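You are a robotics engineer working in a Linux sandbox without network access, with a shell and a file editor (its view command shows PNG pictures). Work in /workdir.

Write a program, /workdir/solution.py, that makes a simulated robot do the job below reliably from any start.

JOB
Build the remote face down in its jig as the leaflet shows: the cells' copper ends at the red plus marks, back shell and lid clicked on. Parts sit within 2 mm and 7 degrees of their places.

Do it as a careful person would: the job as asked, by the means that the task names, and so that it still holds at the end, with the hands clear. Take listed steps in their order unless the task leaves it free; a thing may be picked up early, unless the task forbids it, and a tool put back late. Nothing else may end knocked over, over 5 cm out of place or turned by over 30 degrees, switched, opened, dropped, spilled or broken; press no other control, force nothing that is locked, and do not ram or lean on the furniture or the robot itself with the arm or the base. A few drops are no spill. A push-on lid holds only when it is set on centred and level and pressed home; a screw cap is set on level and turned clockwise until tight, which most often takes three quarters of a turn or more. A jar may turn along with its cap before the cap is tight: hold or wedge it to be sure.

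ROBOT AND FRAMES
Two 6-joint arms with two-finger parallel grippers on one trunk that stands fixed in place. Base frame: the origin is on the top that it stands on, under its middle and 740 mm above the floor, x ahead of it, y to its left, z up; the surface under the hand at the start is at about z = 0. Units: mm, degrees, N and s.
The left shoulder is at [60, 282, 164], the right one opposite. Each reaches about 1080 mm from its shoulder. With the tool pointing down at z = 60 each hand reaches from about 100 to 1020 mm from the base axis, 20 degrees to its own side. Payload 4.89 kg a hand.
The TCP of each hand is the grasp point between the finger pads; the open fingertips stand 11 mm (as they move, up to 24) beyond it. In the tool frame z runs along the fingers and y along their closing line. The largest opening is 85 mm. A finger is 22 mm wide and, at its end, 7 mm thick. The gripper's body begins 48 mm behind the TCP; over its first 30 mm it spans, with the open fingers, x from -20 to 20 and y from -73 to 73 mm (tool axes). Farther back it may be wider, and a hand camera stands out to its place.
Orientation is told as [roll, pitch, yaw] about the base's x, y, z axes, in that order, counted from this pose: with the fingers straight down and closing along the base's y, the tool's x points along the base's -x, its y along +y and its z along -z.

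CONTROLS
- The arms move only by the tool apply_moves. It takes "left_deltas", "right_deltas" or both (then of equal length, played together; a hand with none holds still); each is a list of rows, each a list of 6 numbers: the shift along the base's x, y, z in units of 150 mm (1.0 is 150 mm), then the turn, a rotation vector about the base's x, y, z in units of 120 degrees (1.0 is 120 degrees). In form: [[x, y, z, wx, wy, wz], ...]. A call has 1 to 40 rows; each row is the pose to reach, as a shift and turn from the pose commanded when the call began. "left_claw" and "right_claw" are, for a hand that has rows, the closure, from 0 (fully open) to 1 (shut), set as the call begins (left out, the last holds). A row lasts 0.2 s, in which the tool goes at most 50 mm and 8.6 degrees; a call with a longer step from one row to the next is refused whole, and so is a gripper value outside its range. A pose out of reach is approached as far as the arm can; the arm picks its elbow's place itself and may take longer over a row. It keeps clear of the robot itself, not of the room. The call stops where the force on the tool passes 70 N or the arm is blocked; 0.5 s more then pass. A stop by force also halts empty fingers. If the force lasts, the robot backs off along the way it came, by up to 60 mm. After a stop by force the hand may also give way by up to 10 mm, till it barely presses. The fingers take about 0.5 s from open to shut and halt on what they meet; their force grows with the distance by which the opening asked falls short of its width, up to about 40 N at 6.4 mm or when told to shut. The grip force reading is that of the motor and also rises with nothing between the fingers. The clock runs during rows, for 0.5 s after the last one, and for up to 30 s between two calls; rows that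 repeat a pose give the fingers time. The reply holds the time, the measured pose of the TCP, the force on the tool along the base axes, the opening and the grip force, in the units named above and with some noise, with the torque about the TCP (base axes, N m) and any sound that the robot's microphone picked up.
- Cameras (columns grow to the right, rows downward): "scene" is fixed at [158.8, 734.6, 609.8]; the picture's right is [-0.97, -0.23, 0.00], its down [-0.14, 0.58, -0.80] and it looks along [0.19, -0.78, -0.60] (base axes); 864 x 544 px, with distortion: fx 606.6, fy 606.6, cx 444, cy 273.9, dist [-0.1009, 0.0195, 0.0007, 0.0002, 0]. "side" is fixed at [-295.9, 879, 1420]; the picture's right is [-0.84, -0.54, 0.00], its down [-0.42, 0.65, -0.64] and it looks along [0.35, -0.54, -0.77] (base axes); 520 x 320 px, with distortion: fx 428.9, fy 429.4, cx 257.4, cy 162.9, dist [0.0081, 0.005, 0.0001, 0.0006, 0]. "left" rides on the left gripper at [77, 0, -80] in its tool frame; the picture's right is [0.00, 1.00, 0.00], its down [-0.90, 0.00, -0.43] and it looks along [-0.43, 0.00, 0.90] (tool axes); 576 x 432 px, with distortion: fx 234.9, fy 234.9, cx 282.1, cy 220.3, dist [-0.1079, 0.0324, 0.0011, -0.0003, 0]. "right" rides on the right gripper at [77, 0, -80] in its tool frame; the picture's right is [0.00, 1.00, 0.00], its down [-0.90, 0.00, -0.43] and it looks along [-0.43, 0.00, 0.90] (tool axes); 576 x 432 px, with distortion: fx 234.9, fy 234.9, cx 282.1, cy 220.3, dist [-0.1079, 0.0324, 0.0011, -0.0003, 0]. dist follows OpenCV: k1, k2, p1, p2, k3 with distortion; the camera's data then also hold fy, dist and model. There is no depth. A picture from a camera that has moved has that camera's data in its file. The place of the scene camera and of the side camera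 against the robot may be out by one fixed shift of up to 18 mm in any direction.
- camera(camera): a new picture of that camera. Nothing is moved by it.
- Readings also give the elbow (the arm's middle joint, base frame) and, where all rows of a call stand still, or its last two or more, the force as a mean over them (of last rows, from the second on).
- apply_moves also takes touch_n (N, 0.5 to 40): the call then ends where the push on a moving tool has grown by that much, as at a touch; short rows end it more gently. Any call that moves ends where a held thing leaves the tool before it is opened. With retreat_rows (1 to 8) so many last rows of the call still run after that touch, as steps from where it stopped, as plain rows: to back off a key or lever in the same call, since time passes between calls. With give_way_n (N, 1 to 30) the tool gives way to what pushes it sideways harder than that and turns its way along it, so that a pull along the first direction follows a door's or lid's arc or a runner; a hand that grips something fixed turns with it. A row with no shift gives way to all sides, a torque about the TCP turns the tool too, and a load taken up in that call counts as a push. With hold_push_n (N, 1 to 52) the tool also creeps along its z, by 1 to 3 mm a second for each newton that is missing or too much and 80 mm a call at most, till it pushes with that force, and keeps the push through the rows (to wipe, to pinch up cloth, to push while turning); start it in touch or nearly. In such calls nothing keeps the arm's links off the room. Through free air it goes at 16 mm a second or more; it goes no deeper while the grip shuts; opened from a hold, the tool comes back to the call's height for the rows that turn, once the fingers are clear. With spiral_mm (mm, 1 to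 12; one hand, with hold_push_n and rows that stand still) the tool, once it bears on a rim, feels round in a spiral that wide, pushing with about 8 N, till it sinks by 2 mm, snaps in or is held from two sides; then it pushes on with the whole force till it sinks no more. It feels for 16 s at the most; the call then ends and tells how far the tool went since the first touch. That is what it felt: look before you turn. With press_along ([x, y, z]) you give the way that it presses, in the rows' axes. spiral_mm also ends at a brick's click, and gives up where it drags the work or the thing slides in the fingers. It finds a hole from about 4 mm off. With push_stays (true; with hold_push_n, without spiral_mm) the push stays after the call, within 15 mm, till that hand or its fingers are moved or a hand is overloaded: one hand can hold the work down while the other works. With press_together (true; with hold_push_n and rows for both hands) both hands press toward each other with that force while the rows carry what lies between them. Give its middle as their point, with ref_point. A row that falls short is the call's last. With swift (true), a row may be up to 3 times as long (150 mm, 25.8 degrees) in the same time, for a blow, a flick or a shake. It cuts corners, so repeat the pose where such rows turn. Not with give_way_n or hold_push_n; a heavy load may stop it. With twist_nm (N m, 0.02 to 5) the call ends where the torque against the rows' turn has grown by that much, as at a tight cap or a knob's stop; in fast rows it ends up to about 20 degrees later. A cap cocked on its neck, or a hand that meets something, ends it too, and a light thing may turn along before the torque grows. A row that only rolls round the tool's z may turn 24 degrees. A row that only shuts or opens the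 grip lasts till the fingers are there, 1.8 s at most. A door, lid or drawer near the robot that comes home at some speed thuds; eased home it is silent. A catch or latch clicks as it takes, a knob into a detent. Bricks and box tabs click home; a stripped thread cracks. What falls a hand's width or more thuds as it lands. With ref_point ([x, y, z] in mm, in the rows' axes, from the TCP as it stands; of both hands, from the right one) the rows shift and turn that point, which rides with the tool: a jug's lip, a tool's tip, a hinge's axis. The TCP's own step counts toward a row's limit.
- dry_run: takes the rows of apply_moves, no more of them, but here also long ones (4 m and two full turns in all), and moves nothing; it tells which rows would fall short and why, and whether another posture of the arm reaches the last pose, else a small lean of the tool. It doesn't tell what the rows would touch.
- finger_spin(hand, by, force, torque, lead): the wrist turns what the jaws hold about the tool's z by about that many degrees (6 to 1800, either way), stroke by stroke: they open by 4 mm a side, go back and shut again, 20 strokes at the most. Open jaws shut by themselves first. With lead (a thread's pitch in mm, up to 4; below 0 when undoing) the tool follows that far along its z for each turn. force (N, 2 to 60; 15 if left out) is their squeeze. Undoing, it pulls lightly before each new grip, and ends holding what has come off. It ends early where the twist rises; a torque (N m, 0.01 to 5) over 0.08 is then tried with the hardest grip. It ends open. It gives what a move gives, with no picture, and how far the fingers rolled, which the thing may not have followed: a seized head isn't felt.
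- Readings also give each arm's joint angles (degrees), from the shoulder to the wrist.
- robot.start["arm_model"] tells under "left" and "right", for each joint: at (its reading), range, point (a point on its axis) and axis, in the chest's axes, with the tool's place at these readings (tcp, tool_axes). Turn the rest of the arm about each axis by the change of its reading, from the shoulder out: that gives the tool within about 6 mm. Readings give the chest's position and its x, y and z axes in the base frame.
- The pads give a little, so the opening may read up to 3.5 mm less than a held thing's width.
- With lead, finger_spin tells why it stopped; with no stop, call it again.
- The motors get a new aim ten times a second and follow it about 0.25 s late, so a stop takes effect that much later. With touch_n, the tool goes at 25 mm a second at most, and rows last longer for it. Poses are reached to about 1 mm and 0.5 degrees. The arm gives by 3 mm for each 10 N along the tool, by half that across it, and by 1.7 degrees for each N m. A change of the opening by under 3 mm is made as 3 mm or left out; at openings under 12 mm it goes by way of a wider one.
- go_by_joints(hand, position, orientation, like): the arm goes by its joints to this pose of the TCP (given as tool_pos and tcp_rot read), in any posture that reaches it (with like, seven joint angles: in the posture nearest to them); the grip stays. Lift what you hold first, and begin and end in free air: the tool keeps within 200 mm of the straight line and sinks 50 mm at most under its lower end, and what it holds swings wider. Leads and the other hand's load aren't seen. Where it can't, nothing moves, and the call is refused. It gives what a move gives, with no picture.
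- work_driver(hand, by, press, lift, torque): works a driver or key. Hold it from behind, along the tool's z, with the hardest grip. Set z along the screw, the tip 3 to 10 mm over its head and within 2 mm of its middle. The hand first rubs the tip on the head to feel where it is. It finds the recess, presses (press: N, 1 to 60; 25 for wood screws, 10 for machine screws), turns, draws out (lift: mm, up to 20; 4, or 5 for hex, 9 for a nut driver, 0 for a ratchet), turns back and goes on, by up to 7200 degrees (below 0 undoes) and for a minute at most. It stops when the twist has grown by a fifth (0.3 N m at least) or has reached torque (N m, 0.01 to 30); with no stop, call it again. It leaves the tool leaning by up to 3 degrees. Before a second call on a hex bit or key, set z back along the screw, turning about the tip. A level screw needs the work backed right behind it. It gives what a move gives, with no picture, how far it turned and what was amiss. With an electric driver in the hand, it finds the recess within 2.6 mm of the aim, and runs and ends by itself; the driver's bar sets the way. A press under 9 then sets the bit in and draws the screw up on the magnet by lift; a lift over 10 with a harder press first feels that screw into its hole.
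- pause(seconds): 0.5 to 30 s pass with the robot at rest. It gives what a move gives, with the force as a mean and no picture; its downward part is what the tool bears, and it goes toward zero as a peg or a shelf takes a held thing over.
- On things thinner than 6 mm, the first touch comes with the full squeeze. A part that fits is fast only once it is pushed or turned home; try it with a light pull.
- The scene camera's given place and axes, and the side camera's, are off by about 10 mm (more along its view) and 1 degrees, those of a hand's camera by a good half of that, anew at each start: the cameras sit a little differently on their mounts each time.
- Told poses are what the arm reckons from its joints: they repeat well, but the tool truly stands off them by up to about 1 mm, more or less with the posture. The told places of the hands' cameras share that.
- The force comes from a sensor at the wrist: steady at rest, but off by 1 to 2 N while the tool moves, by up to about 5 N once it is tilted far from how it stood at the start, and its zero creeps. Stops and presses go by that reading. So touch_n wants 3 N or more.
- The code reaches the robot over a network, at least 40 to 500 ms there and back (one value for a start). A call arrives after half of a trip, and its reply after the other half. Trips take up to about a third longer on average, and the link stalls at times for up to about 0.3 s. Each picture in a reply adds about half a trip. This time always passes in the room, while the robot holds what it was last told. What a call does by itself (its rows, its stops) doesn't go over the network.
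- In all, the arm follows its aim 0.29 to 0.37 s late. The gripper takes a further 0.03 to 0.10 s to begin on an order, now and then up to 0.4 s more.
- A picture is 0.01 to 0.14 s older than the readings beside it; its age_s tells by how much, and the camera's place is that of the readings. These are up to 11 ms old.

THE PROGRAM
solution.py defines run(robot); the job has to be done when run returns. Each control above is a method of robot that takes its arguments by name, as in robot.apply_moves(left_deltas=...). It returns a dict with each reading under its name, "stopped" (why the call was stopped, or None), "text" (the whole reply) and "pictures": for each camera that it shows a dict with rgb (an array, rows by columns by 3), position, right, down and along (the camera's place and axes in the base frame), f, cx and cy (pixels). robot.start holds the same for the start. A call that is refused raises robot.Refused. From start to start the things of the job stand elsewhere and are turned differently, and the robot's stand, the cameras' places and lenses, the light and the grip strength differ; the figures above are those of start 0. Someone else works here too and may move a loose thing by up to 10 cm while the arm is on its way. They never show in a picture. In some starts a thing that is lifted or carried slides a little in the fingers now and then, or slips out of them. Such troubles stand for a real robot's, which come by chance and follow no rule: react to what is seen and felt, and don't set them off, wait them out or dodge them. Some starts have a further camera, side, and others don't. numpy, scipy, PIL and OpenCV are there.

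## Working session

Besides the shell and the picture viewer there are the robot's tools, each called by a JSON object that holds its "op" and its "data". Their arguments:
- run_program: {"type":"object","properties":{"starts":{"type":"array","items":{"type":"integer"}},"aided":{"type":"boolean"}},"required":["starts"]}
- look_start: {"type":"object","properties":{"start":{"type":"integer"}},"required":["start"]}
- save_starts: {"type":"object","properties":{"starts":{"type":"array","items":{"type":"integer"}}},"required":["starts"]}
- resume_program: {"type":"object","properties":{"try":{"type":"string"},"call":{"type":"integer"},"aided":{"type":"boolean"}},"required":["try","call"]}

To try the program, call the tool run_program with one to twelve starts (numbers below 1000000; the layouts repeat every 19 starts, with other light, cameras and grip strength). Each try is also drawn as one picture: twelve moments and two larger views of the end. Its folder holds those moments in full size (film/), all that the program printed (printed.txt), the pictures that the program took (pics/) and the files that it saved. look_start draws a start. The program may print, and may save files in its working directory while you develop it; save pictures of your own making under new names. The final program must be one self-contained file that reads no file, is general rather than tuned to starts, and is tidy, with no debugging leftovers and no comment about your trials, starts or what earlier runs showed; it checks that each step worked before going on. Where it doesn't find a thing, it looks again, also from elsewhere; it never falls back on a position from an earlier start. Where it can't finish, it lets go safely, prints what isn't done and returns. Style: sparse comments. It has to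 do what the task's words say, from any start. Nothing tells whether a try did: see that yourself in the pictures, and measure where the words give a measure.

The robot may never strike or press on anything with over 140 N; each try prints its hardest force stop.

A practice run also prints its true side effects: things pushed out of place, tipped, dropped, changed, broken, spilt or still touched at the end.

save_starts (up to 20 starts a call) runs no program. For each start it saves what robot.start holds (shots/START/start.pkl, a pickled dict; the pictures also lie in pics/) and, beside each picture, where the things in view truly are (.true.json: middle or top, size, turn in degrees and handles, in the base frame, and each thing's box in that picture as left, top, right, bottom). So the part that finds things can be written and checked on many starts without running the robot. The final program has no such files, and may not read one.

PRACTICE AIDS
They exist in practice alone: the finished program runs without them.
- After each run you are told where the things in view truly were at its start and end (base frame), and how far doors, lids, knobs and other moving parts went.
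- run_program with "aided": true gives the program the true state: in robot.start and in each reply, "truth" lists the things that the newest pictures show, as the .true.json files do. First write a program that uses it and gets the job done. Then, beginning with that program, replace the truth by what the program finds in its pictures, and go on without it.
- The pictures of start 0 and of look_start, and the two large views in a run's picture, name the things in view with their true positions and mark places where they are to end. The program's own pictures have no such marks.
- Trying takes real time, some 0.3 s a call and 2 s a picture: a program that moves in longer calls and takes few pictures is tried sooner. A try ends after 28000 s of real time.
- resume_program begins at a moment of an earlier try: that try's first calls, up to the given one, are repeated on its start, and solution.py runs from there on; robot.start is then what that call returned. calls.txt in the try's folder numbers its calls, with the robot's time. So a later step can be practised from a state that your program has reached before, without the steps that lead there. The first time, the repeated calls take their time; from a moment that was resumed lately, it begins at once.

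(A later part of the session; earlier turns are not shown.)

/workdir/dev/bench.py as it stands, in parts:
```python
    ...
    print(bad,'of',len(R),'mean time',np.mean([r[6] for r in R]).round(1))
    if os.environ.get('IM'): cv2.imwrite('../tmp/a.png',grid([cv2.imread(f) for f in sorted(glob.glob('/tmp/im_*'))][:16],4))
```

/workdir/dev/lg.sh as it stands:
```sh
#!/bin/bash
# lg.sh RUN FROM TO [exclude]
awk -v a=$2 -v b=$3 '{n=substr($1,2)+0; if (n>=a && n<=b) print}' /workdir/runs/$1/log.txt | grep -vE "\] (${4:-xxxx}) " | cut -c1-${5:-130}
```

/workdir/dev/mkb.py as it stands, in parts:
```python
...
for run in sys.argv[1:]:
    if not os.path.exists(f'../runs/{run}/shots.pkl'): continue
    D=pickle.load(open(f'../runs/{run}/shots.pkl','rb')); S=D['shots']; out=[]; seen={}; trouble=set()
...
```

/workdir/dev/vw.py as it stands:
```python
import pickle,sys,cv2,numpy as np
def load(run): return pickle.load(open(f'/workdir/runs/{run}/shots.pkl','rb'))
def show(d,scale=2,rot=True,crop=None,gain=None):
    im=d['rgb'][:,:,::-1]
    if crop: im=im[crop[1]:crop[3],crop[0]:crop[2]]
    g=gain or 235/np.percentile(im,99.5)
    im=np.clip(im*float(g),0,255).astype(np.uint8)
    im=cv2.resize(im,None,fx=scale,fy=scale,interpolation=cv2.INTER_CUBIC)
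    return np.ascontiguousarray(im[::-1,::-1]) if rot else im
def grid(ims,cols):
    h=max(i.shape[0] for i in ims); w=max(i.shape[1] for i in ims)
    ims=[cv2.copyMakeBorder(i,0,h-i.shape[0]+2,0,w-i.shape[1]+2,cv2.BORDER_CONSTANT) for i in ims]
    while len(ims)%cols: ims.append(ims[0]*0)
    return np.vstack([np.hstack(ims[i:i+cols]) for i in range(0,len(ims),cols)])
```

{"op": "run_program", "data": {"starts": [38,40,47,49,50,51,53,55], "aided": true}}

```text
start 38: the program ran to its end; ended at 208 s after 98 calls; force stops 0; side effects: none; picture: runs/022_start38/film.png
truly, at the start (base frame, mm): display middle [301.0, 211.0, 19.0], turned -56.0 degrees; key mat middle [258.0, 274.0, 20.0], turned -56.0 degrees; orange power button middle [221.0, 328.0, 21.0], turned -56.0 degrees; red window middle [440.0, 88.0, 6.0], turned -94.0 degrees; circuit board middle [345.0, 280.0, 22.0], turned -56.0 degrees; contact plate middle [140.0, -91.0, 5.0], turned 159.0 degrees; small black cell middle [216.0, -332.0, 19.0], turned -83.0 degrees; small black cell middle [226.0, -416.0, 19.0], turned -83.0 degrees; back shell middle [288.0, -298.0, 19.0], turned -83.0 degrees; battery lid middle [409.0, -425.0, 6.0], turned -156.0 degrees; leaflet middle [613.0, -26.0, 133.0], turned -86.0 degrees; right parts board middle [254.0, -348.0, 14.0], turned -83.0 degrees
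truly, at the end (base frame, mm): display middle [435.0, -89.0, 2.0], turned -179.0 degrees; key mat middle [444.0, -78.0, 8.0], turned -96.0 degrees; orange power button middle [221.0, 328.0, 21.0], turned -56.0 degrees; red window middle [440.0, 88.0, 6.0], turned -94.0 degrees; circuit board middle [345.0, 280.0, 22.0], turned -56.0 degrees; contact plate middle [140.0, -91.0, 5.0], turned 159.0 degrees; small black cell middle [216.0, -332.0, 19.0], turned -83.0 degrees; small black cell middle [226.0, -416.0, 19.0], turned -83.0 degrees; back shell middle [288.0, -298.0, 19.0], turned -83.0 degrees; battery lid middle [409.0, -425.0, 6.0], turned -156.0 degrees; front shell middle [278.0, -45.0, 14.0], turned -90.0 degrees; leaflet middle [613.0, -26.0, 133.0], turned -86.0 degrees; left parts board middle [306.0, 265.0, 9.0], turned -56.0 degrees; right parts board middle [254.0, -348.0, 14.0], turned -83.0 degrees

start 40: the program ran to its end; ended at 202 s after 92 calls; force stops 0; side effects: none; picture: runs/022_start40/film.png
truly, at the start (base frame, mm): display middle [341.0, 215.0, 19.0], turned -86.0 degrees; key mat middle [336.0, 292.0, 20.0], turned -86.0 degrees; orange power button middle [332.0, 357.0, 21.0], turned -86.0 degrees; circuit board middle [414.0, 253.0, 22.0], turned -86.0 degrees; contact plate middle [414.0, -24.0, 5.0], turned -58.0 degrees; small black cell middle [307.0, -331.0, 19.0], turned -106.0 degrees; small black cell middle [283.0, -412.0, 19.0], turned -106.0 degrees; back shell middle [410.0, -362.0, 19.0], turned 162.0 degrees; battery lid middle [327.0, -515.0, 9.0], turned -122.0 degrees; leaflet middle [582.0, 11.0, 133.0], turned -93.0 degrees; left parts board middle [373.0, 260.0, 9.0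], turned -86.0 degrees; front shell middle [278.0, -45.0, 14.0], turned -90.0 degrees; right parts board middle [336.0, -360.0, 14.0], turned -106.0 degrees
truly, at the end (base frame, mm): display middle [341.0, 215.0, 19.0], turned -86.0 degrees; key mat middle [336.0, 292.0, 20.0], turned -86.0 degrees; orange power button middle [332.0, 357.0, 21.0], turned -86.0 degrees; red window middle [140.0, 306.0, 6.0], turned -18.0 degrees; circuit board middle [434.0, 103.0, 5.0], turned -86.0 degrees; contact plate middle [428.0, -1.0, 2.0], turned 138.0 degrees; small black cell middle [307.0, -331.0, 19.0], turned -106.0 degrees; small black cell middle [283.0, -412.0, 19.0], turned -106.0 degrees; back shell middle [387.0, -30.0, 11.0], turned 60.0 degrees; battery lid middle [327.0, -515.0, 9.0], turned -122.0 degrees; leaflet middle [582.0, 11.0, 133.0], turned -93.0 degrees; front shell middle [278.0, -45.0, 14.0], turned -90.0 degrees; right parts board middle [336.0, -360.0, 14.0], turned -106.0 degrees; left parts board middle [373.0, 260.0, 9.0], turned -86.0 degrees

start 47: the program ran to its end; ended at 879 s after 509 calls; force stops 0; side effects: none; picture: runs/022_start47/film.png
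truly, at the start (base frame, mm): display middle [219.0, 239.0, 19.0], turned -101.0 degrees; key mat middle [234.0, 315.0, 20.0], turned -101.0 degrees; orange power button middle [246.0, 378.0, 21.0], turned -101.0 degrees; red window middle [305.0, 402.0, 2.0], turned -59.0 degrees; circuit board middle [299.0, 257.0, 22.0], turned -101.0 degrees; contact plate middle [263.0, 117.0, 5.0], turned 86.0 degrees; small black cell middle [246.0, -318.0, 19.0], turned -69.0 degrees; small black cell middle [276.0, -397.0, 19.0], turned -69.0 degrees; back shell middle [308.0, -268.0, 19.0], turned -69.0 degrees; battery lid middle [504.0, -424.0, 6.0], turned -22.0 degrees; leaflet middle [563.0, -90.0, 133.0], turned -88.0 degrees; front shell middle [278.0, -45.0, 14.0], turned -90.0 degrees; right parts board middle [287.0, -324.0, 14.0], turned -69.0 degrees
truly, at the end (base frame, mm): display middle [278.0, -91.0, 13.0], turned -90.0 degrees; key mat middle [278.0, -14.0, 11.0], turned -90.0 degrees; orange power button middle [278.0, -54.0, 12.0], turned 90.0 degrees; red window middle [278.0, -120.0, 17.0], turned -90.0 degrees; circuit board middle [278.0, -45.0, 21.0], turned -90.0 degrees; contact plate middle [278.0, 23.0, 26.0], turned 90.0 degrees; small black cell middle [269.0, -1.0, 26.0], turned 90.0 degrees; small black cell middle [287.0, -1.0, 26.0], turned -90.0 degrees; back shell middle [278.0, -45.0, 23.0], turned -90.0 degrees; battery lid middle [403.0, 53.0, 6.0], turned -70.0 degrees; front shell middle [278.0, -45.0, 14.0], turned -90.0 degrees; leaflet middle [563.0, -90.0, 133.0], turned -88.0 degrees; left parts board middle [262.0, 274.0, 9.0], turned -101.0 degrees; right parts board middle [287.0, -323.0, 14.0], turned -69.0 degrees
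CRASH

start 49: the program ran to its end; ended at 47 s after 26 calls; force stops 0; side effects: none; picture: runs/022_start49/film.png
truly, at the start (base frame, mm): display middle [291.0, 277.0, 19.0], turned -114.0 degrees; key mat middle [323.0, 347.0, 20.0], turned -114.0 degrees; orange power button middle [350.0, 406.0, 21.0], turned -114.0 degrees; red window middle [166.0, 54.0, 6.0], turned 103.0 degrees; circuit board middle [373.0, 275.0, 22.0], turned -114.0 degrees; contact plate middle [434.0, -150.0, 5.0], turned 114.0 degrees; small black cell middle [272.0, -236.0, 19.0], turned -96.0 degrees; small black cell middle [263.0, -320.0, 19.0], turned -96.0 degrees; back shell middle [350.0, -219.0, 19.0], turned -96.0 degrees; battery lid middle [548.0, -307.0, 6.0], turned -97.0 degrees; leaflet middle [577.0, -24.0, 133.0], turned -89.0 degrees; left parts board middle [341.0, 301.0, 9.0], turned -114.0 degrees; front shell middle [278.0, 5.0, 14.0], turned -90.0 degrees; right parts board middle [306.0, -259.0, 14.0], turned -96.0 degrees
truly, at the end (base frame, mm): display middle [291.0, 277.0, 19.0], turned -114.0 degrees; key mat middle [323.0, 347.0, 20.0], turned -114.0 degrees; orange power button middle [350.0, 406.0, 21.0], turned -114.0 degrees; red window middle [166.0, 54.0, 6.0], turned 103.0 degrees; circuit board middle [373.0, 275.0, 22.0], turned -114.0 degrees; contact plate middle [434.0, -150.0, 5.0], turned 114.0 degrees; small black cell middle [272.0, -236.0, 19.0], turned -96.0 degrees; small black cell middle [263.0, -320.0, 19.0], turned -96.0 degrees; back shell middle [350.0, -219.0, 19.0], turned -96.0 degrees; battery lid middle [548.0, -307.0, 6.0], turned -97.0 degrees; right parts board middle [306.0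, -259.0, 14.0], turned -96.0 degrees; front shell middle [278.0, 5.0, 14.0], turned -90.0 degrees; leaflet middle [577.0, -24.0, 133.0], turned -89.0 degrees
CRASH

start 50: the program ran to its end; ended at 244 s after 133 calls; force stops 0; side effects: none; picture: runs/022_start50/film.png
truly, at the start (base frame, mm): display middle [223.0, 167.0, 19.0], turned -100.0 degrees; key mat middle [236.0, 243.0, 20.0], turned -100.0 degrees; orange power button middle [247.0, 307.0, 21.0], turned -100.0 degrees; red window middle [328.0, 59.0, 2.0], turned 93.0 degrees; circuit board middle [303.0, 186.0, 22.0], turned -100.0 degrees; contact plate middle [168.0, -270.0, 5.0], turned -42.0 degrees; small black cell middle [326.0, -323.0, 19.0], turned -98.0 degrees; small black cell middle [313.0, -407.0, 19.0], turned -98.0 degrees; back shell middle [404.0, -309.0, 19.0], turned -98.0 degrees; battery lid middle [380.0, -579.0, 6.0], turned 104.0 degrees; leaflet middle [596.0, -42.0, 133.0], turned -95.0 degrees; left parts board middle [265.0, 202.0, 9.0], turned -100.0 degrees; right parts board middle [358.0, -348.0, 14.0], turned -98.0 degrees; front shell middle [278.0, -95.0, 14.0], turned -90.0 degrees
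truly, at the end (base frame, mm): 
CRASH

start 51: the program ran to its end; ended at 248 s after 133 calls; force stops 0; side effects: none; picture: runs/022_start51/film.png
truly, at the start (base frame, mm): display middle [235.0, 194.0, 19.0], turned -88.0 degrees; key mat middle [233.0, 271.0, 20.0], turned -88.0 degrees; orange power button middle [231.0, 336.0, 21.0], turned -88.0 degrees; red window middle [378.0, -12.0, 6.0], turned 23.0 degrees; circuit board middle [309.0, 228.0, 22.0], turned -88.0 degrees; contact plate middle [147.0, -80.0, 5.0], turned 173.0 degrees; small black cell middle [219.0, -295.0, 19.0], turned -95.0 degrees; small black cell middle [212.0, -380.0, 19.0], turned -95.0 degrees; back shell middle [297.0, -277.0, 19.0], turned -95.0 degrees; battery lid middle [440.0, -308.0, 6.0], turned -1.0 degrees; leaflet middle [553.0, 11.0, 133.0], turned -99.0 degrees; left parts board middle [269.0, 237.0, 9.0], turned -88.0 degrees; right parts board middle [253.0, -318.0, 14.0], turned -95.0 degrees; front shell middle [228.0, 5.0, 14.0], turned -90.0 degrees
truly, at the end (base frame, mm): 
CRASH

start 53: the program ran to its end; ended at 291 s after 141 calls; force stops 0; side effects: none; picture: runs/022_start53/film.png
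truly, at the start (base frame, mm): display middle [186.0, 232.0, 19.0], turned -87.0 degrees; key mat middle [182.0, 309.0, 20.0], turned -87.0 degrees; orange power button middle [179.0, 374.0, 21.0], turned -87.0 degrees; red window middle [319.0, -170.0, 6.0], turned 96.0 degrees; circuit board middle [259.0, 268.0, 22.0], turned -87.0 degrees; contact plate middle [435.0, -33.0, 5.0], turned 112.0 degrees; small black cell middle [258.0, -332.0, 19.0], turned -71.0 degrees; small black cell middle [285.0, -412.0, 19.0], turned -71.0 degrees; back shell middle [321.0, -284.0, 19.0], turned -71.0 degrees; battery lid middle [407.0, -454.0, 10.0], turned 55.0 degrees; leaflet middle [577.0, -41.0, 133.0], turned -89.0 degrees; right parts board middle [298.0, -339.0, 14.0], turned -71.0 degrees; front shell middle [228.0, -45.0, 14.0], turned -90.0 degrees
truly, at the end (base frame, mm): 
CRASH

start 55: the program ran to its end; ended at 674 s after 365 calls; force stops 0; side effects: none; picture: runs/022_start55/film.png
truly, at the start (base frame, mm): display middle [255.0, 166.0, 19.0], turned -100.0 degrees; key mat middle [268.0, 242.0, 20.0], turned -100.0 degrees; orange power button middle [279.0, 306.0, 21.0], turned -100.0 degrees; red window middle [392.0, 31.0, 6.0], turned -6.0 degrees; circuit board middle [334.0, 185.0, 22.0], turned -100.0 degrees; contact plate middle [369.0, -140.0, 5.0], turned 177.0 degrees; small black cell middle [261.0, -332.0, 19.0], turned -59.0 degrees; small black cell middle [305.0, -404.0, 19.0], turned -59.0 degrees; back shell middle [362.0, -291.0, 19.0], turned -170.0 degrees; battery lid middle [438.0, -471.0, 6.0], turned -16.0 degrees; leaflet middle [614.0, -111.0, 133.0], turned -86.0 degrees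; right parts board middle [302.0, -330.0, 14.0], turned -59.0 degrees; front shell middle [278.0, -45.0, 14.0], turned -90.0 degrees
truly, at the end (base frame, mm): display middle [278.0, -91.0, 13.0], turned -89.0 degrees; key mat middle [279.0, -14.0, 11.0], turned -90.0 degrees; orange power button middle [278.0, -55.0, 12.0], turned -90.0 degrees; circuit board middle [278.0, -45.0, 21.0], turned -90.0 degrees; contact plate middle [279.0, 23.0, 26.0], turned -90.0 degrees; small black cell middle [288.0, -1.0, 26.0], turned -90.0 degrees; small black cell middle [269.0, -1.0, 26.0], turned 90.0 degrees; back shell middle [278.0, -45.0, 23.0], turned -90.0 degrees; battery lid middle [413.0, -29.0, 6.0], turned 50.0 degrees; front shell middle [278.0, -45.0, 14.0], turned -90.0 degrees; leaflet middle [614.0, -111.0, 133.0], turned -86.0 degrees; right parts board middle [299.0, -299.0, 14.0], turned -52.0 degrees; left parts board middle [296.0, 201.0, 9.0], turned -100.0 degrees
CRASH
```

```bash
cd /workdir; for s in 47 49 50 51 53 55; do echo "--- $s"; grep -A40 Traceback runs/022_start$s/log.txt | grep -vE '^\s+[~^]+\s*$' | tail -7 | cut -c1-170; done; for s in 38 40 47 50 51 53 55; do echo "--- $s"; grep -E "turning|flipped|TROUBLE|STOP|chose.*turn|DRY" runs/022_start$s/log.txt | cut -c1-150 | head -24; done
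```

```text
--- 47
  File "solution.py", line 1441, in examine
    views = self.locate(step, views + [self.look('hover' if views else 'aside')])
  File "solution.py", line 1358, in locate
    score, T = settle_on(model, T, views[-1:], self.screens())
  File "solution.py", line 741, in settle_on
    for T in guesses + [max(fits, key=first)[1]]:
ValueError: max() iterable argument is empty
--- 49
  File "solution.py", line 1894, in experiment
    job.survey()
  File "solution.py", line 1273, in survey
    self.calibrate()
  File "solution.py", line 1313, in calibrate
    raise Stuck('the jig was not found')
<run_path>.Stuck: the jig was not found
--- 50
  File "solution.py", line 1441, in examine
    views = self.locate(step, views + [self.look('hover' if views else 'aside')])
  File "solution.py", line 1358, in locate
    score, T = settle_on(model, T, views[-1:], self.screens())
  File "solution.py", line 741, in settle_on
    for T in guesses + [max(fits, key=first)[1]]:
ValueError: max() iterable argument is empty
--- 51
  File "solution.py", line 1441, in examine
    views = self.locate(step, views + [self.look('hover' if views else 'aside')])
  File "solution.py", line 1358, in locate
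    score, T = settle_on(model, T, views[-1:], self.screens())
  File "solution.py", line 741, in settle_on
    for T in guesses + [max(fits, key=first)[1]]:
ValueError: max() iterable argument is empty
--- 53
  File "solution.py", line 1441, in examine
    views = self.locate(step, views + [self.look('hover' if views else 'aside')])
  File "solution.py", line 1358, in locate
    score, T = settle_on(model, T, views[-1:], self.screens())
  File "solution.py", line 741, in settle_on
    for T in guesses + [max(fits, key=first)[1]]:
ValueError: max() iterable argument is empty
--- 55
  File "solution.py", line 1441, in examine
    views = self.locate(step, views + [self.look('hover' if views else 'aside')])
  File "solution.py", line 1358, in locate
    score, T = settle_on(model, T, views[-1:], self.screens())
  File "solution.py", line 741, in settle_on
    for T in guesses + [max(fits, key=first)[1]]:
ValueError: max() iterable argument is empty
--- 38
[62] chose left 36.00 60.00 turn over
[69] turning <435.0 -90.0 30.4 r-0.0 p80.0 y-90.0> <434.9 -63.3 31.6 r-109.5 p-0.0 y-179.5>
[73] flipped [([435.0, -89.0, 2.0], -179.0, 180)]
[75] flipped [([435.0, -89.0, 2.0], -179.0, 180)]
[83] chose left 38.00 0.00 turn over
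[92] turning <435.0 -90.0 38.0 r-0.0 p80.0 y-105.0> <442.9 -61.9 26.6 r179.5 p-70.0 y-104.7>
[96] flipped [([444.0, -78.0, 8.0], -96.0, 180)]
[98] flipped [([444.0, -78.0, 8.0], -96.0, 180)]
--- 40
[62] chose left 40.00 0.00 turn over
[69] turning <405.0 90.0 109.5 r-0.0 p80.0 y75.0> <394.6 50.8 68.1 r-179.1 p70.4 y-104.2>
[73] flipped [([434.0, 102.0, 5.0], -86.0, 180)]
[75] flipped [([434.0, 102.0, 5.0], -86.0, 180)]
[83] chose left 50.40 0.00 turn over
[90] STOP stopped in row 5 (left hand): the arm was blocked (forearm on something outside); the commanded pose is now the measured one
[90] TROUBLE stopped in row 5 (left hand): the arm was blocked (forearm on something outside); the commanded pose is now the measured one
--- 47
[63] chose right 12.80 0.00 turn over
[70] turning <435.0 -90.0 30.4 r0.0 p80.0 y120.0> <448.5 -113.4 32.7 r109.6 p-0.4 y-150.3>
[74] flipped [([443.0, -137.0, 4.0], 154.0, 0)]
[74] TROUBLE the right arm has no free way
[84] chose right 50.20 0.00 turn over
[91] turning <405.0 60.0 48.0 r0.0 p80.0 y105.0> <412.3 31.2 33.4 r178.9 p70.3 y-75.9>
[95] flipped [([403.0, 53.0, 6.0], -70.0, 180)]
[97] flipped [([403.0, 53.0, 6.0], -70.0, 180)]
[178] TROUBLE something is in the way of the fingers
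[188] TROUBLE something is in the way of the fingers
[220] STOP stopped in row 7 (right hand): the held thing left the tool; the commanded pose is now the measured one
[220] TROUBLE stopped in row 7 (right hand): the held thing left the tool; the commanded pose is now the measured one
[233] TROUBLE something is in the way of the fingers
[243] TROUBLE something is in the way of the fingers
[272] TROUBLE something is in the way of the fingers
[282] TROUBLE something is in the way of the fingers
[388] TROUBLE it does not sit in its place
[499] chose left 50.20 0.00 turn over
[507] chose left 50.20 0.00 turn over
--- 50
[63] chose right 12.80 0.00 turn over
[70] turning <435.0 -60.0 30.4 r0.0 p80.0 y120.0> <448.9 -84.6 33.3 r109.5 p0.2 y-149.8>
[74] flipped []
[76] flipped []
[84] chose right 50.20 0.00 turn over
[92] turning <435.0 90.0 47.9 r0.0 p80.0 y90.0> <434.4 60.8 33.2 r179.7 p-70.0 y90.2>
[96] flipped []
[98] flipped []
[124] chose right 12.80 0.00 turn over
[131] chose right 12.80 0.00 turn over
--- 51
[63] chose right 12.80 0.00 turn over
[70] turning <405.0 -90.0 30.4 r0.0 p80.0 y105.0> <412.4 -116.7 33.2 r109.5 p0.5 y-165.1>
[74] flipped []
[74] TROUBLE the right arm has no free way
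[84] DRY right hand would fall short: row 7, 8, 9, 10, 11, 16, 17, 18 (row 7: the arm would meet the robot's body; short by 12.0 mm and 0.0 degrees; n
[86] chose left 50.20 0.00 turn over
[93] turning <405.0 90.0 47.8 r-0.0 p80.0 y-120.0> <419.8 115.0 33.2 r179.1 p70.0 y59.2>
[97] flipped []
[99] flipped []
[131] chose left 27.60 444.00 turn over
--- 53
[56] DRY right hand would fall short: row 11, 12, 13 (row 11: the arm would meet the other arm; short by 21.0 mm and 3.0 degrees; another posture of t
[58] DRY right hand would fall short: row 11, 12, 13 (row 11: the arm would meet the other arm; short by 21.0 mm and 3.0 degrees; another posture of t
[59] DRY right hand would fall short: row 11, 12, 13 (row 11: the arm would meet the other arm; short by 21.0 mm and 3.0 degrees; another posture of t
[61] DRY right hand would fall short: row 11 (row 11: the arm would meet the other arm; short by 15.0 mm and 1.0 degrees; another posture of the arm r
[62] DRY right hand would fall short: row 11 (row 11: the arm would meet the other arm; short by 15.0 mm and 1.0 degrees; another posture of the arm r
[66] DRY right hand would fall short: row 8, 9, 10, 11, 12 (row 8: the arm would meet the other arm; short by 0.0 mm and 6.0 degrees; another posture 
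[67] DRY right hand would fall short: row 8, 9, 10, 11, 12, 13 (row 8: the arm would meet the other arm; short by 0.0 mm and 6.0 degrees; another post
[71] chose right 12.80 0.00 turn over
[78] turning <405.0 90.0 30.4 r0.0 p80.0 y90.0> <405.3 63.1 34.3 r109.5 p0.1 y179.4>
[82] flipped []
[84] flipped []
[92] chose right 50.20 0.00 turn over
[100] turning <405.0 -90.0 48.3 r0.0 p80.0 y90.0> <405.5 -119.4 33.9 r179.4 p70.1 y-90.5>
[104] flipped []
[106] flipped []
[132] chose right 12.80 0.00 turn over
[139] chose right 12.80 0.00 turn over
--- 55
[63] chose right 12.80 0.00 turn over
[70] turning <435.0 -60.0 30.4 r0.0 p80.0 y120.0> <449.3 -83.1 41.1 r-107.7 p-0.2 y30.2>
[74] flipped [([450.0, -118.0, 4.0], 21.0, 0)]
[76] flipped [([450.0, -118.0, 4.0], 21.0, 0)]
[84] DRY right hand would fall short: row 5, 6, 7, 8, 9, 10, 11, 12, 13, 14, 15, 16, 17, 18 (row 5: the arm would meet the robot's body; short by 3.0 
[86] chose left 50.20 0.00 turn over
[93] turning <405.0 -30.0 47.9 r-0.0 p80.0 y-135.0> <425.6 -9.4 34.0 r180.0 p69.6 y45.0>
[97] flipped [([413.0, -29.0, 6.0], 50.0, 180)]
[99] flipped [([413.0, -29.0, 6.0], 50.0, 180)]
[112] STOP stopped in row 17 (left hand): the held thing left the tool; the commanded pose is now the measured one
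[112] TROUBLE stopped in row 17 (left hand): the held thing left the tool; the commanded pose is now the measured one
[140] chose left 12.80 0.00 turn over
[355] chose left 50.20 0.00 turn over
[362] chose left 50.20 0.00 turn over
```

```bash
cd /workdir; cut -c1-200 runs/022_start49/log.txt | head -16; echo; dev/lg.sh 022_start47 168 290 "seen|joint|held" 125 | grep -v "true" | head -50; dev/lg.sh 022_start47 375 410 "seen|joint|held" 125; grep -E "^\[(5[0-9]|8[0-9]|90)\] (room|DRY|grip)" runs/022_start40/log.txt | cut -c1-200
```

```text
[8] overview 1.72 <284.4 -0.1 16.0 r0.8 p0.3 y-90.3>
[14] close [1.67 1.83 0.94] <282.5 -1.1 16.9 r0.5 p-0.1 y-90.3> <271.8 5.2 17.2 r0.1 p-0.7 y-90.2> <275.5 -2.2 12.3 r-1.3 p-3.7 y-85.2>
[17] overview 1.75 <284.0 -1.3 16.8 r0.1 p-0.1 y-90.2>
[23] close [1.67 1.15 0.97] <282.6 -1.0 17.0 r0.6 p-0.1 y-90.2> <269.5 4.7 16.2 r4.1 p0.2 y-92.3> <276.4 -2.3 9.5 r5.5 p-4.6 y-85.6>
[26] overview 0.88 <291.9 13.8 -1.0 r1.6 p1.3 y-93.2>
Traceback (most recent call last):
  File "solution.py", line 1865, in run
    else: globals().get('experiment', lambda j: j.run())(job)
          ~~~~~~~~~~~~~~~~~~~~~~~~~~~~~~~~~~~~~~~~~~~~~~^^^^^
  File "solution.py", line 1894, in experiment
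    job.survey()
    ~~~~~~~~~~^^
  File "solution.py", line 1273, in survey
    self.calibrate()
    ~~~~~~~~~~~~~~^^
  File "solution.py", line 1313, in calibrate

[168] press 8 True -0.05 [0.3 0.  0.7]
[171] pressed [-0.18 -0.08  0.17  0.32 -0.42  0.16] 0.81
[171] == red window (wall 913s, robot 290s)
[172] chose right 22.00 0 hand over
[175] part <305.5 396.8 2.3 r-91.9 p-89.9 y6.8> 1
[176] chose right 22.00 0 hand over
[178] part <305.5 396.7 2.2 r-67.9 p-89.9 y-17.3> 2
[178] TROUBLE something is in the way of the fingers
[182] chose right 22.00 0 hand over
[185] part <305.9 396.7 2.2 r69.4 p-89.9 y-155.6> 1
[186] chose right 22.00 0 hand over
[188] part <305.5 396.7 2.0 r49.8 p-89.8 y-136.0> 2
[188] TROUBLE something is in the way of the fingers
[192] chose right 0.00 0.00 drag
[195] part <305.8 396.3 2.3 r2.1 p89.9 y96.2> 1
[196] chose right 0.00 0.00 drag
[198] part <305.4 396.5 2.0 r-27.6 p-89.9 y-58.0> 2
[199] chose right 0.00 0.00 drag
[201] part <305.5 396.6 2.1 r-20.5 p-89.9 y-64.7> 3
[201] drag <-31.8 31.8 0.0 r0.0 p0.0 y0.0>
[204] dragged [ 0.28 -0.01  3.8  -0.1  -0.1   0.  ]
[208] chose right 22.00 0 hand over
[211] part <282.1 420.3 2.2 r45.3 p-89.9 y-130.0> 1
[212] chose right 22.00 0 hand over
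[214] part <281.8 420.2 1.8 r14.8 p-89.9 y-100.4> 2
[217] grip [-0.17  0.46  0.17 -0.1  -0.2  -0.07] 22.10 20.5 [ 0.6 -1.   5.5]
[220] STOP stopped in row 7 (right hand): the held thing left the tool; the commanded pose is now the measured one
[220] TROUBLE stopped in row 7 (right hand): the held thing left the tool; the commanded pose is now the measured one
[224] chose right 22.00 0 hand over
[227] part <339.6 358.9 0.0 r-0.1 p-0.0 y126.1> 1
[228] chose right 4.60 0.00 put
[230] part <344.0 352.5 9.6 r-2.5 p90.0 y124.6> 2
[231] chose right 22.00 0 hand over
[233] part <343.8 352.6 9.8 r61.6 p90.0 y-171.7> 3
[233] TROUBLE something is in the way of the fingers
[237] chose right 22.00 0 hand over
[240] part <344.7 353.0 11.5 r-96.6 p87.1 y29.3> 1
[241] chose right 22.00 0 hand over
[243] part <343.8 353.0 9.6 r23.1 p90.0 y149.9> 2
[243] TROUBLE something is in the way of the fingers
[247] chose right 0.00 0.00 drag
[250] part <341.8 355.6 2.3 r13.3 p89.9 y139.6> 1
[251] chose right 0.00 0.00 drag
[253] part <343.8 352.9 9.1 r20.5 p90.0 y146.5> 2
[254] chose right 0.00 0.00 drag
[256] part <343.8 353.1 8.9 r44.2 p90.0 y171.0> 3
[256] drag <41.6 -17.2 0.0 r0.0 p0.0 y0.0>
[259] dragged [ 0.09 -0.14 12.5   0.   -0.1  -0.  ]
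[263] chose right 22.00 0 hand over
[266] part <375.3 348.7 13.0 r-0.0 p0.0 y-38.7> 1
[376] jig [-0.09 -0.1   0.27 -0.01  0.06 -0.09] 0.77
[380] down 0.00 [ 1.35  0.97  2.87  0.27 -0.96  0.09] [-0.1  0.1  1.5]
[380] down 0.00 [ 1.35  0.97  2.87  0.27 -0.96  0.09] [-0.1  0.1  1.5]
[385] press 8 True 4.52 [0.1 0.1 3.3]
[388]   true pressed [278.0, -46.0, 27.0] -90.00 3
[388] pressed [-0.57 -0.09  1.84  0.17  0.61  0.06] 0.59
[388] TROUBLE it does not sit in its place
[389]   true trouble [278.0, -46.0, 27.0] -90.00 3
[392] chose left 50.40 0.00 put
[395]   true aside [278.0, -46.0, 27.0] -90.00 3
[395] part <277.8 -46.4 19.7 r1.1 p-1.6 y-89.8> 1
[396] chose left 50.40 0.00 put
[398]   true hover [278.0, -46.0, 27.0] -90.00 3
[398] part <277.9 -46.1 19.6 r1.1 p-2.1 y-90.1> 2
[401] grip [-0.31  0.42 -0.13 -0.    0.4   0.49] 50.70 42.4 [0.  0.4 1.1]
[405] jig [ 0.01  0.18  0.25 -0.01  0.03 -0.04] 0.81
[409] down 0.00 [-0.06 -0.05  1.63 -0.36  0.54 -0.22] [0.7 0.4 0.7]
[409] down 0.00 [-0.06 -0.05  1.63 -0.36  0.54 -0.22] [0.7 0.4 0.7]
[54] room <579.6 5.2 0.0 r0.0 p0.0 y-92.3> 564.64 -652.90 748.38
[86] grip [ -87.07   -0.04   81.94    0.19 -179.85   -0.51] 50.40 30.0 [-1.  -0.3  1. ]
```

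```bash
cd /workdir/dev; cat > t41.py <<'E'
from dv import *
ims=[]
for a in sys.argv[1:]:
    run,tag=a.split(':'); D=pickle.load(open(f'../runs/{run}/shots.pkl','rb'))
    for s in D['shots']:
        if s['tag'].startswith(tag) or str(s['call']) in tag.split(','):
            im=np.ascontiguousarray(s['picture']['rgb'][::-1,::-1,::-1]); k=int(os.environ.get('K',0))
            if k: im=im[216-k*3//4:216+k*3//4,288-k:288+k]
            im=cv2.resize(im,(int(os.environ.get('S',400)),int(os.environ.get('S',400))*3//4),interpolation=cv2.INTER_AREA if not k else cv2.INTER_CUBIC); cv2.putText(im,f"{run[-2:]} {s['call']} {s['tag']}",(3,14),0,.45,(0,255,255),1); ims.append(im)
cv2.imwrite('../tmp/a.png',grid(ims[:int(os.environ.get('N',12))],int(os.environ.get('C',3))))
E
N=6 python t41.py 022_start49:
```

```text
(no output)
```

View /workdir/tmp/a.png

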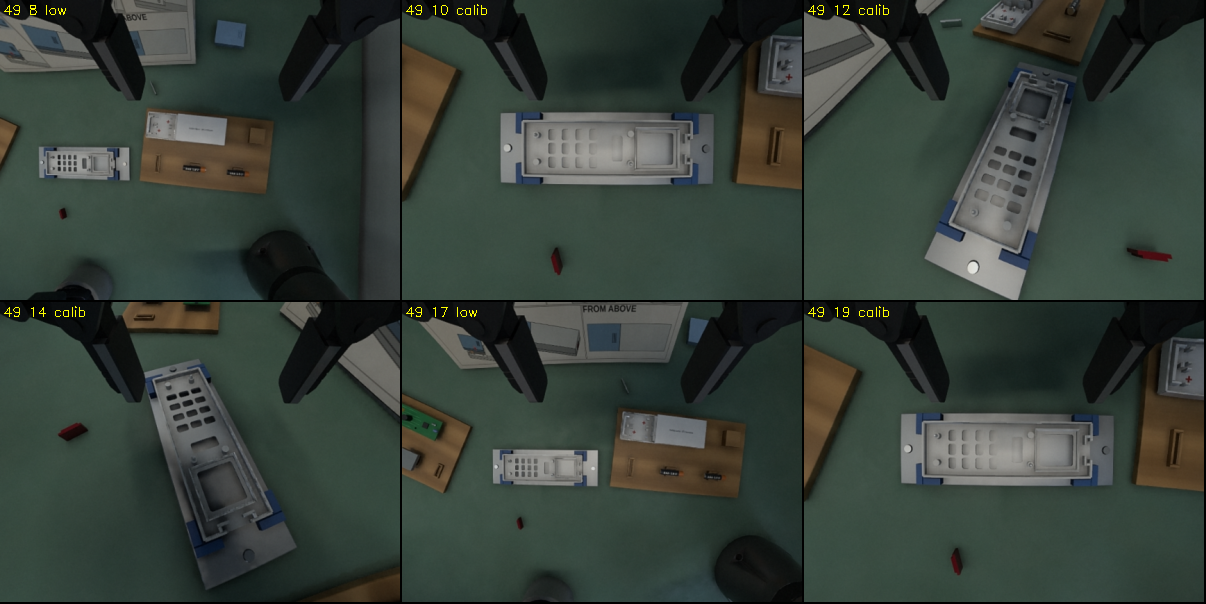

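```bash
cd /workdir; ls; wc -l src/*; cat build.sh
```

```text
__pycache__
build.sh
dev
pics
runs
shots
solution.py
src
start0
tmp
  150 src/p1_geometry.py
  245 src/p2_models.py
  425 src/p3_vision.py
  312 src/p4_motion.py
  670 src/p5_task.py
 1802 total
#!/bin/bash
# usage: build.sh [dev file]
cd /workdir; cat src/p[1-5]_*.py $1 > solution.py; python -m py_compile solution.py
```

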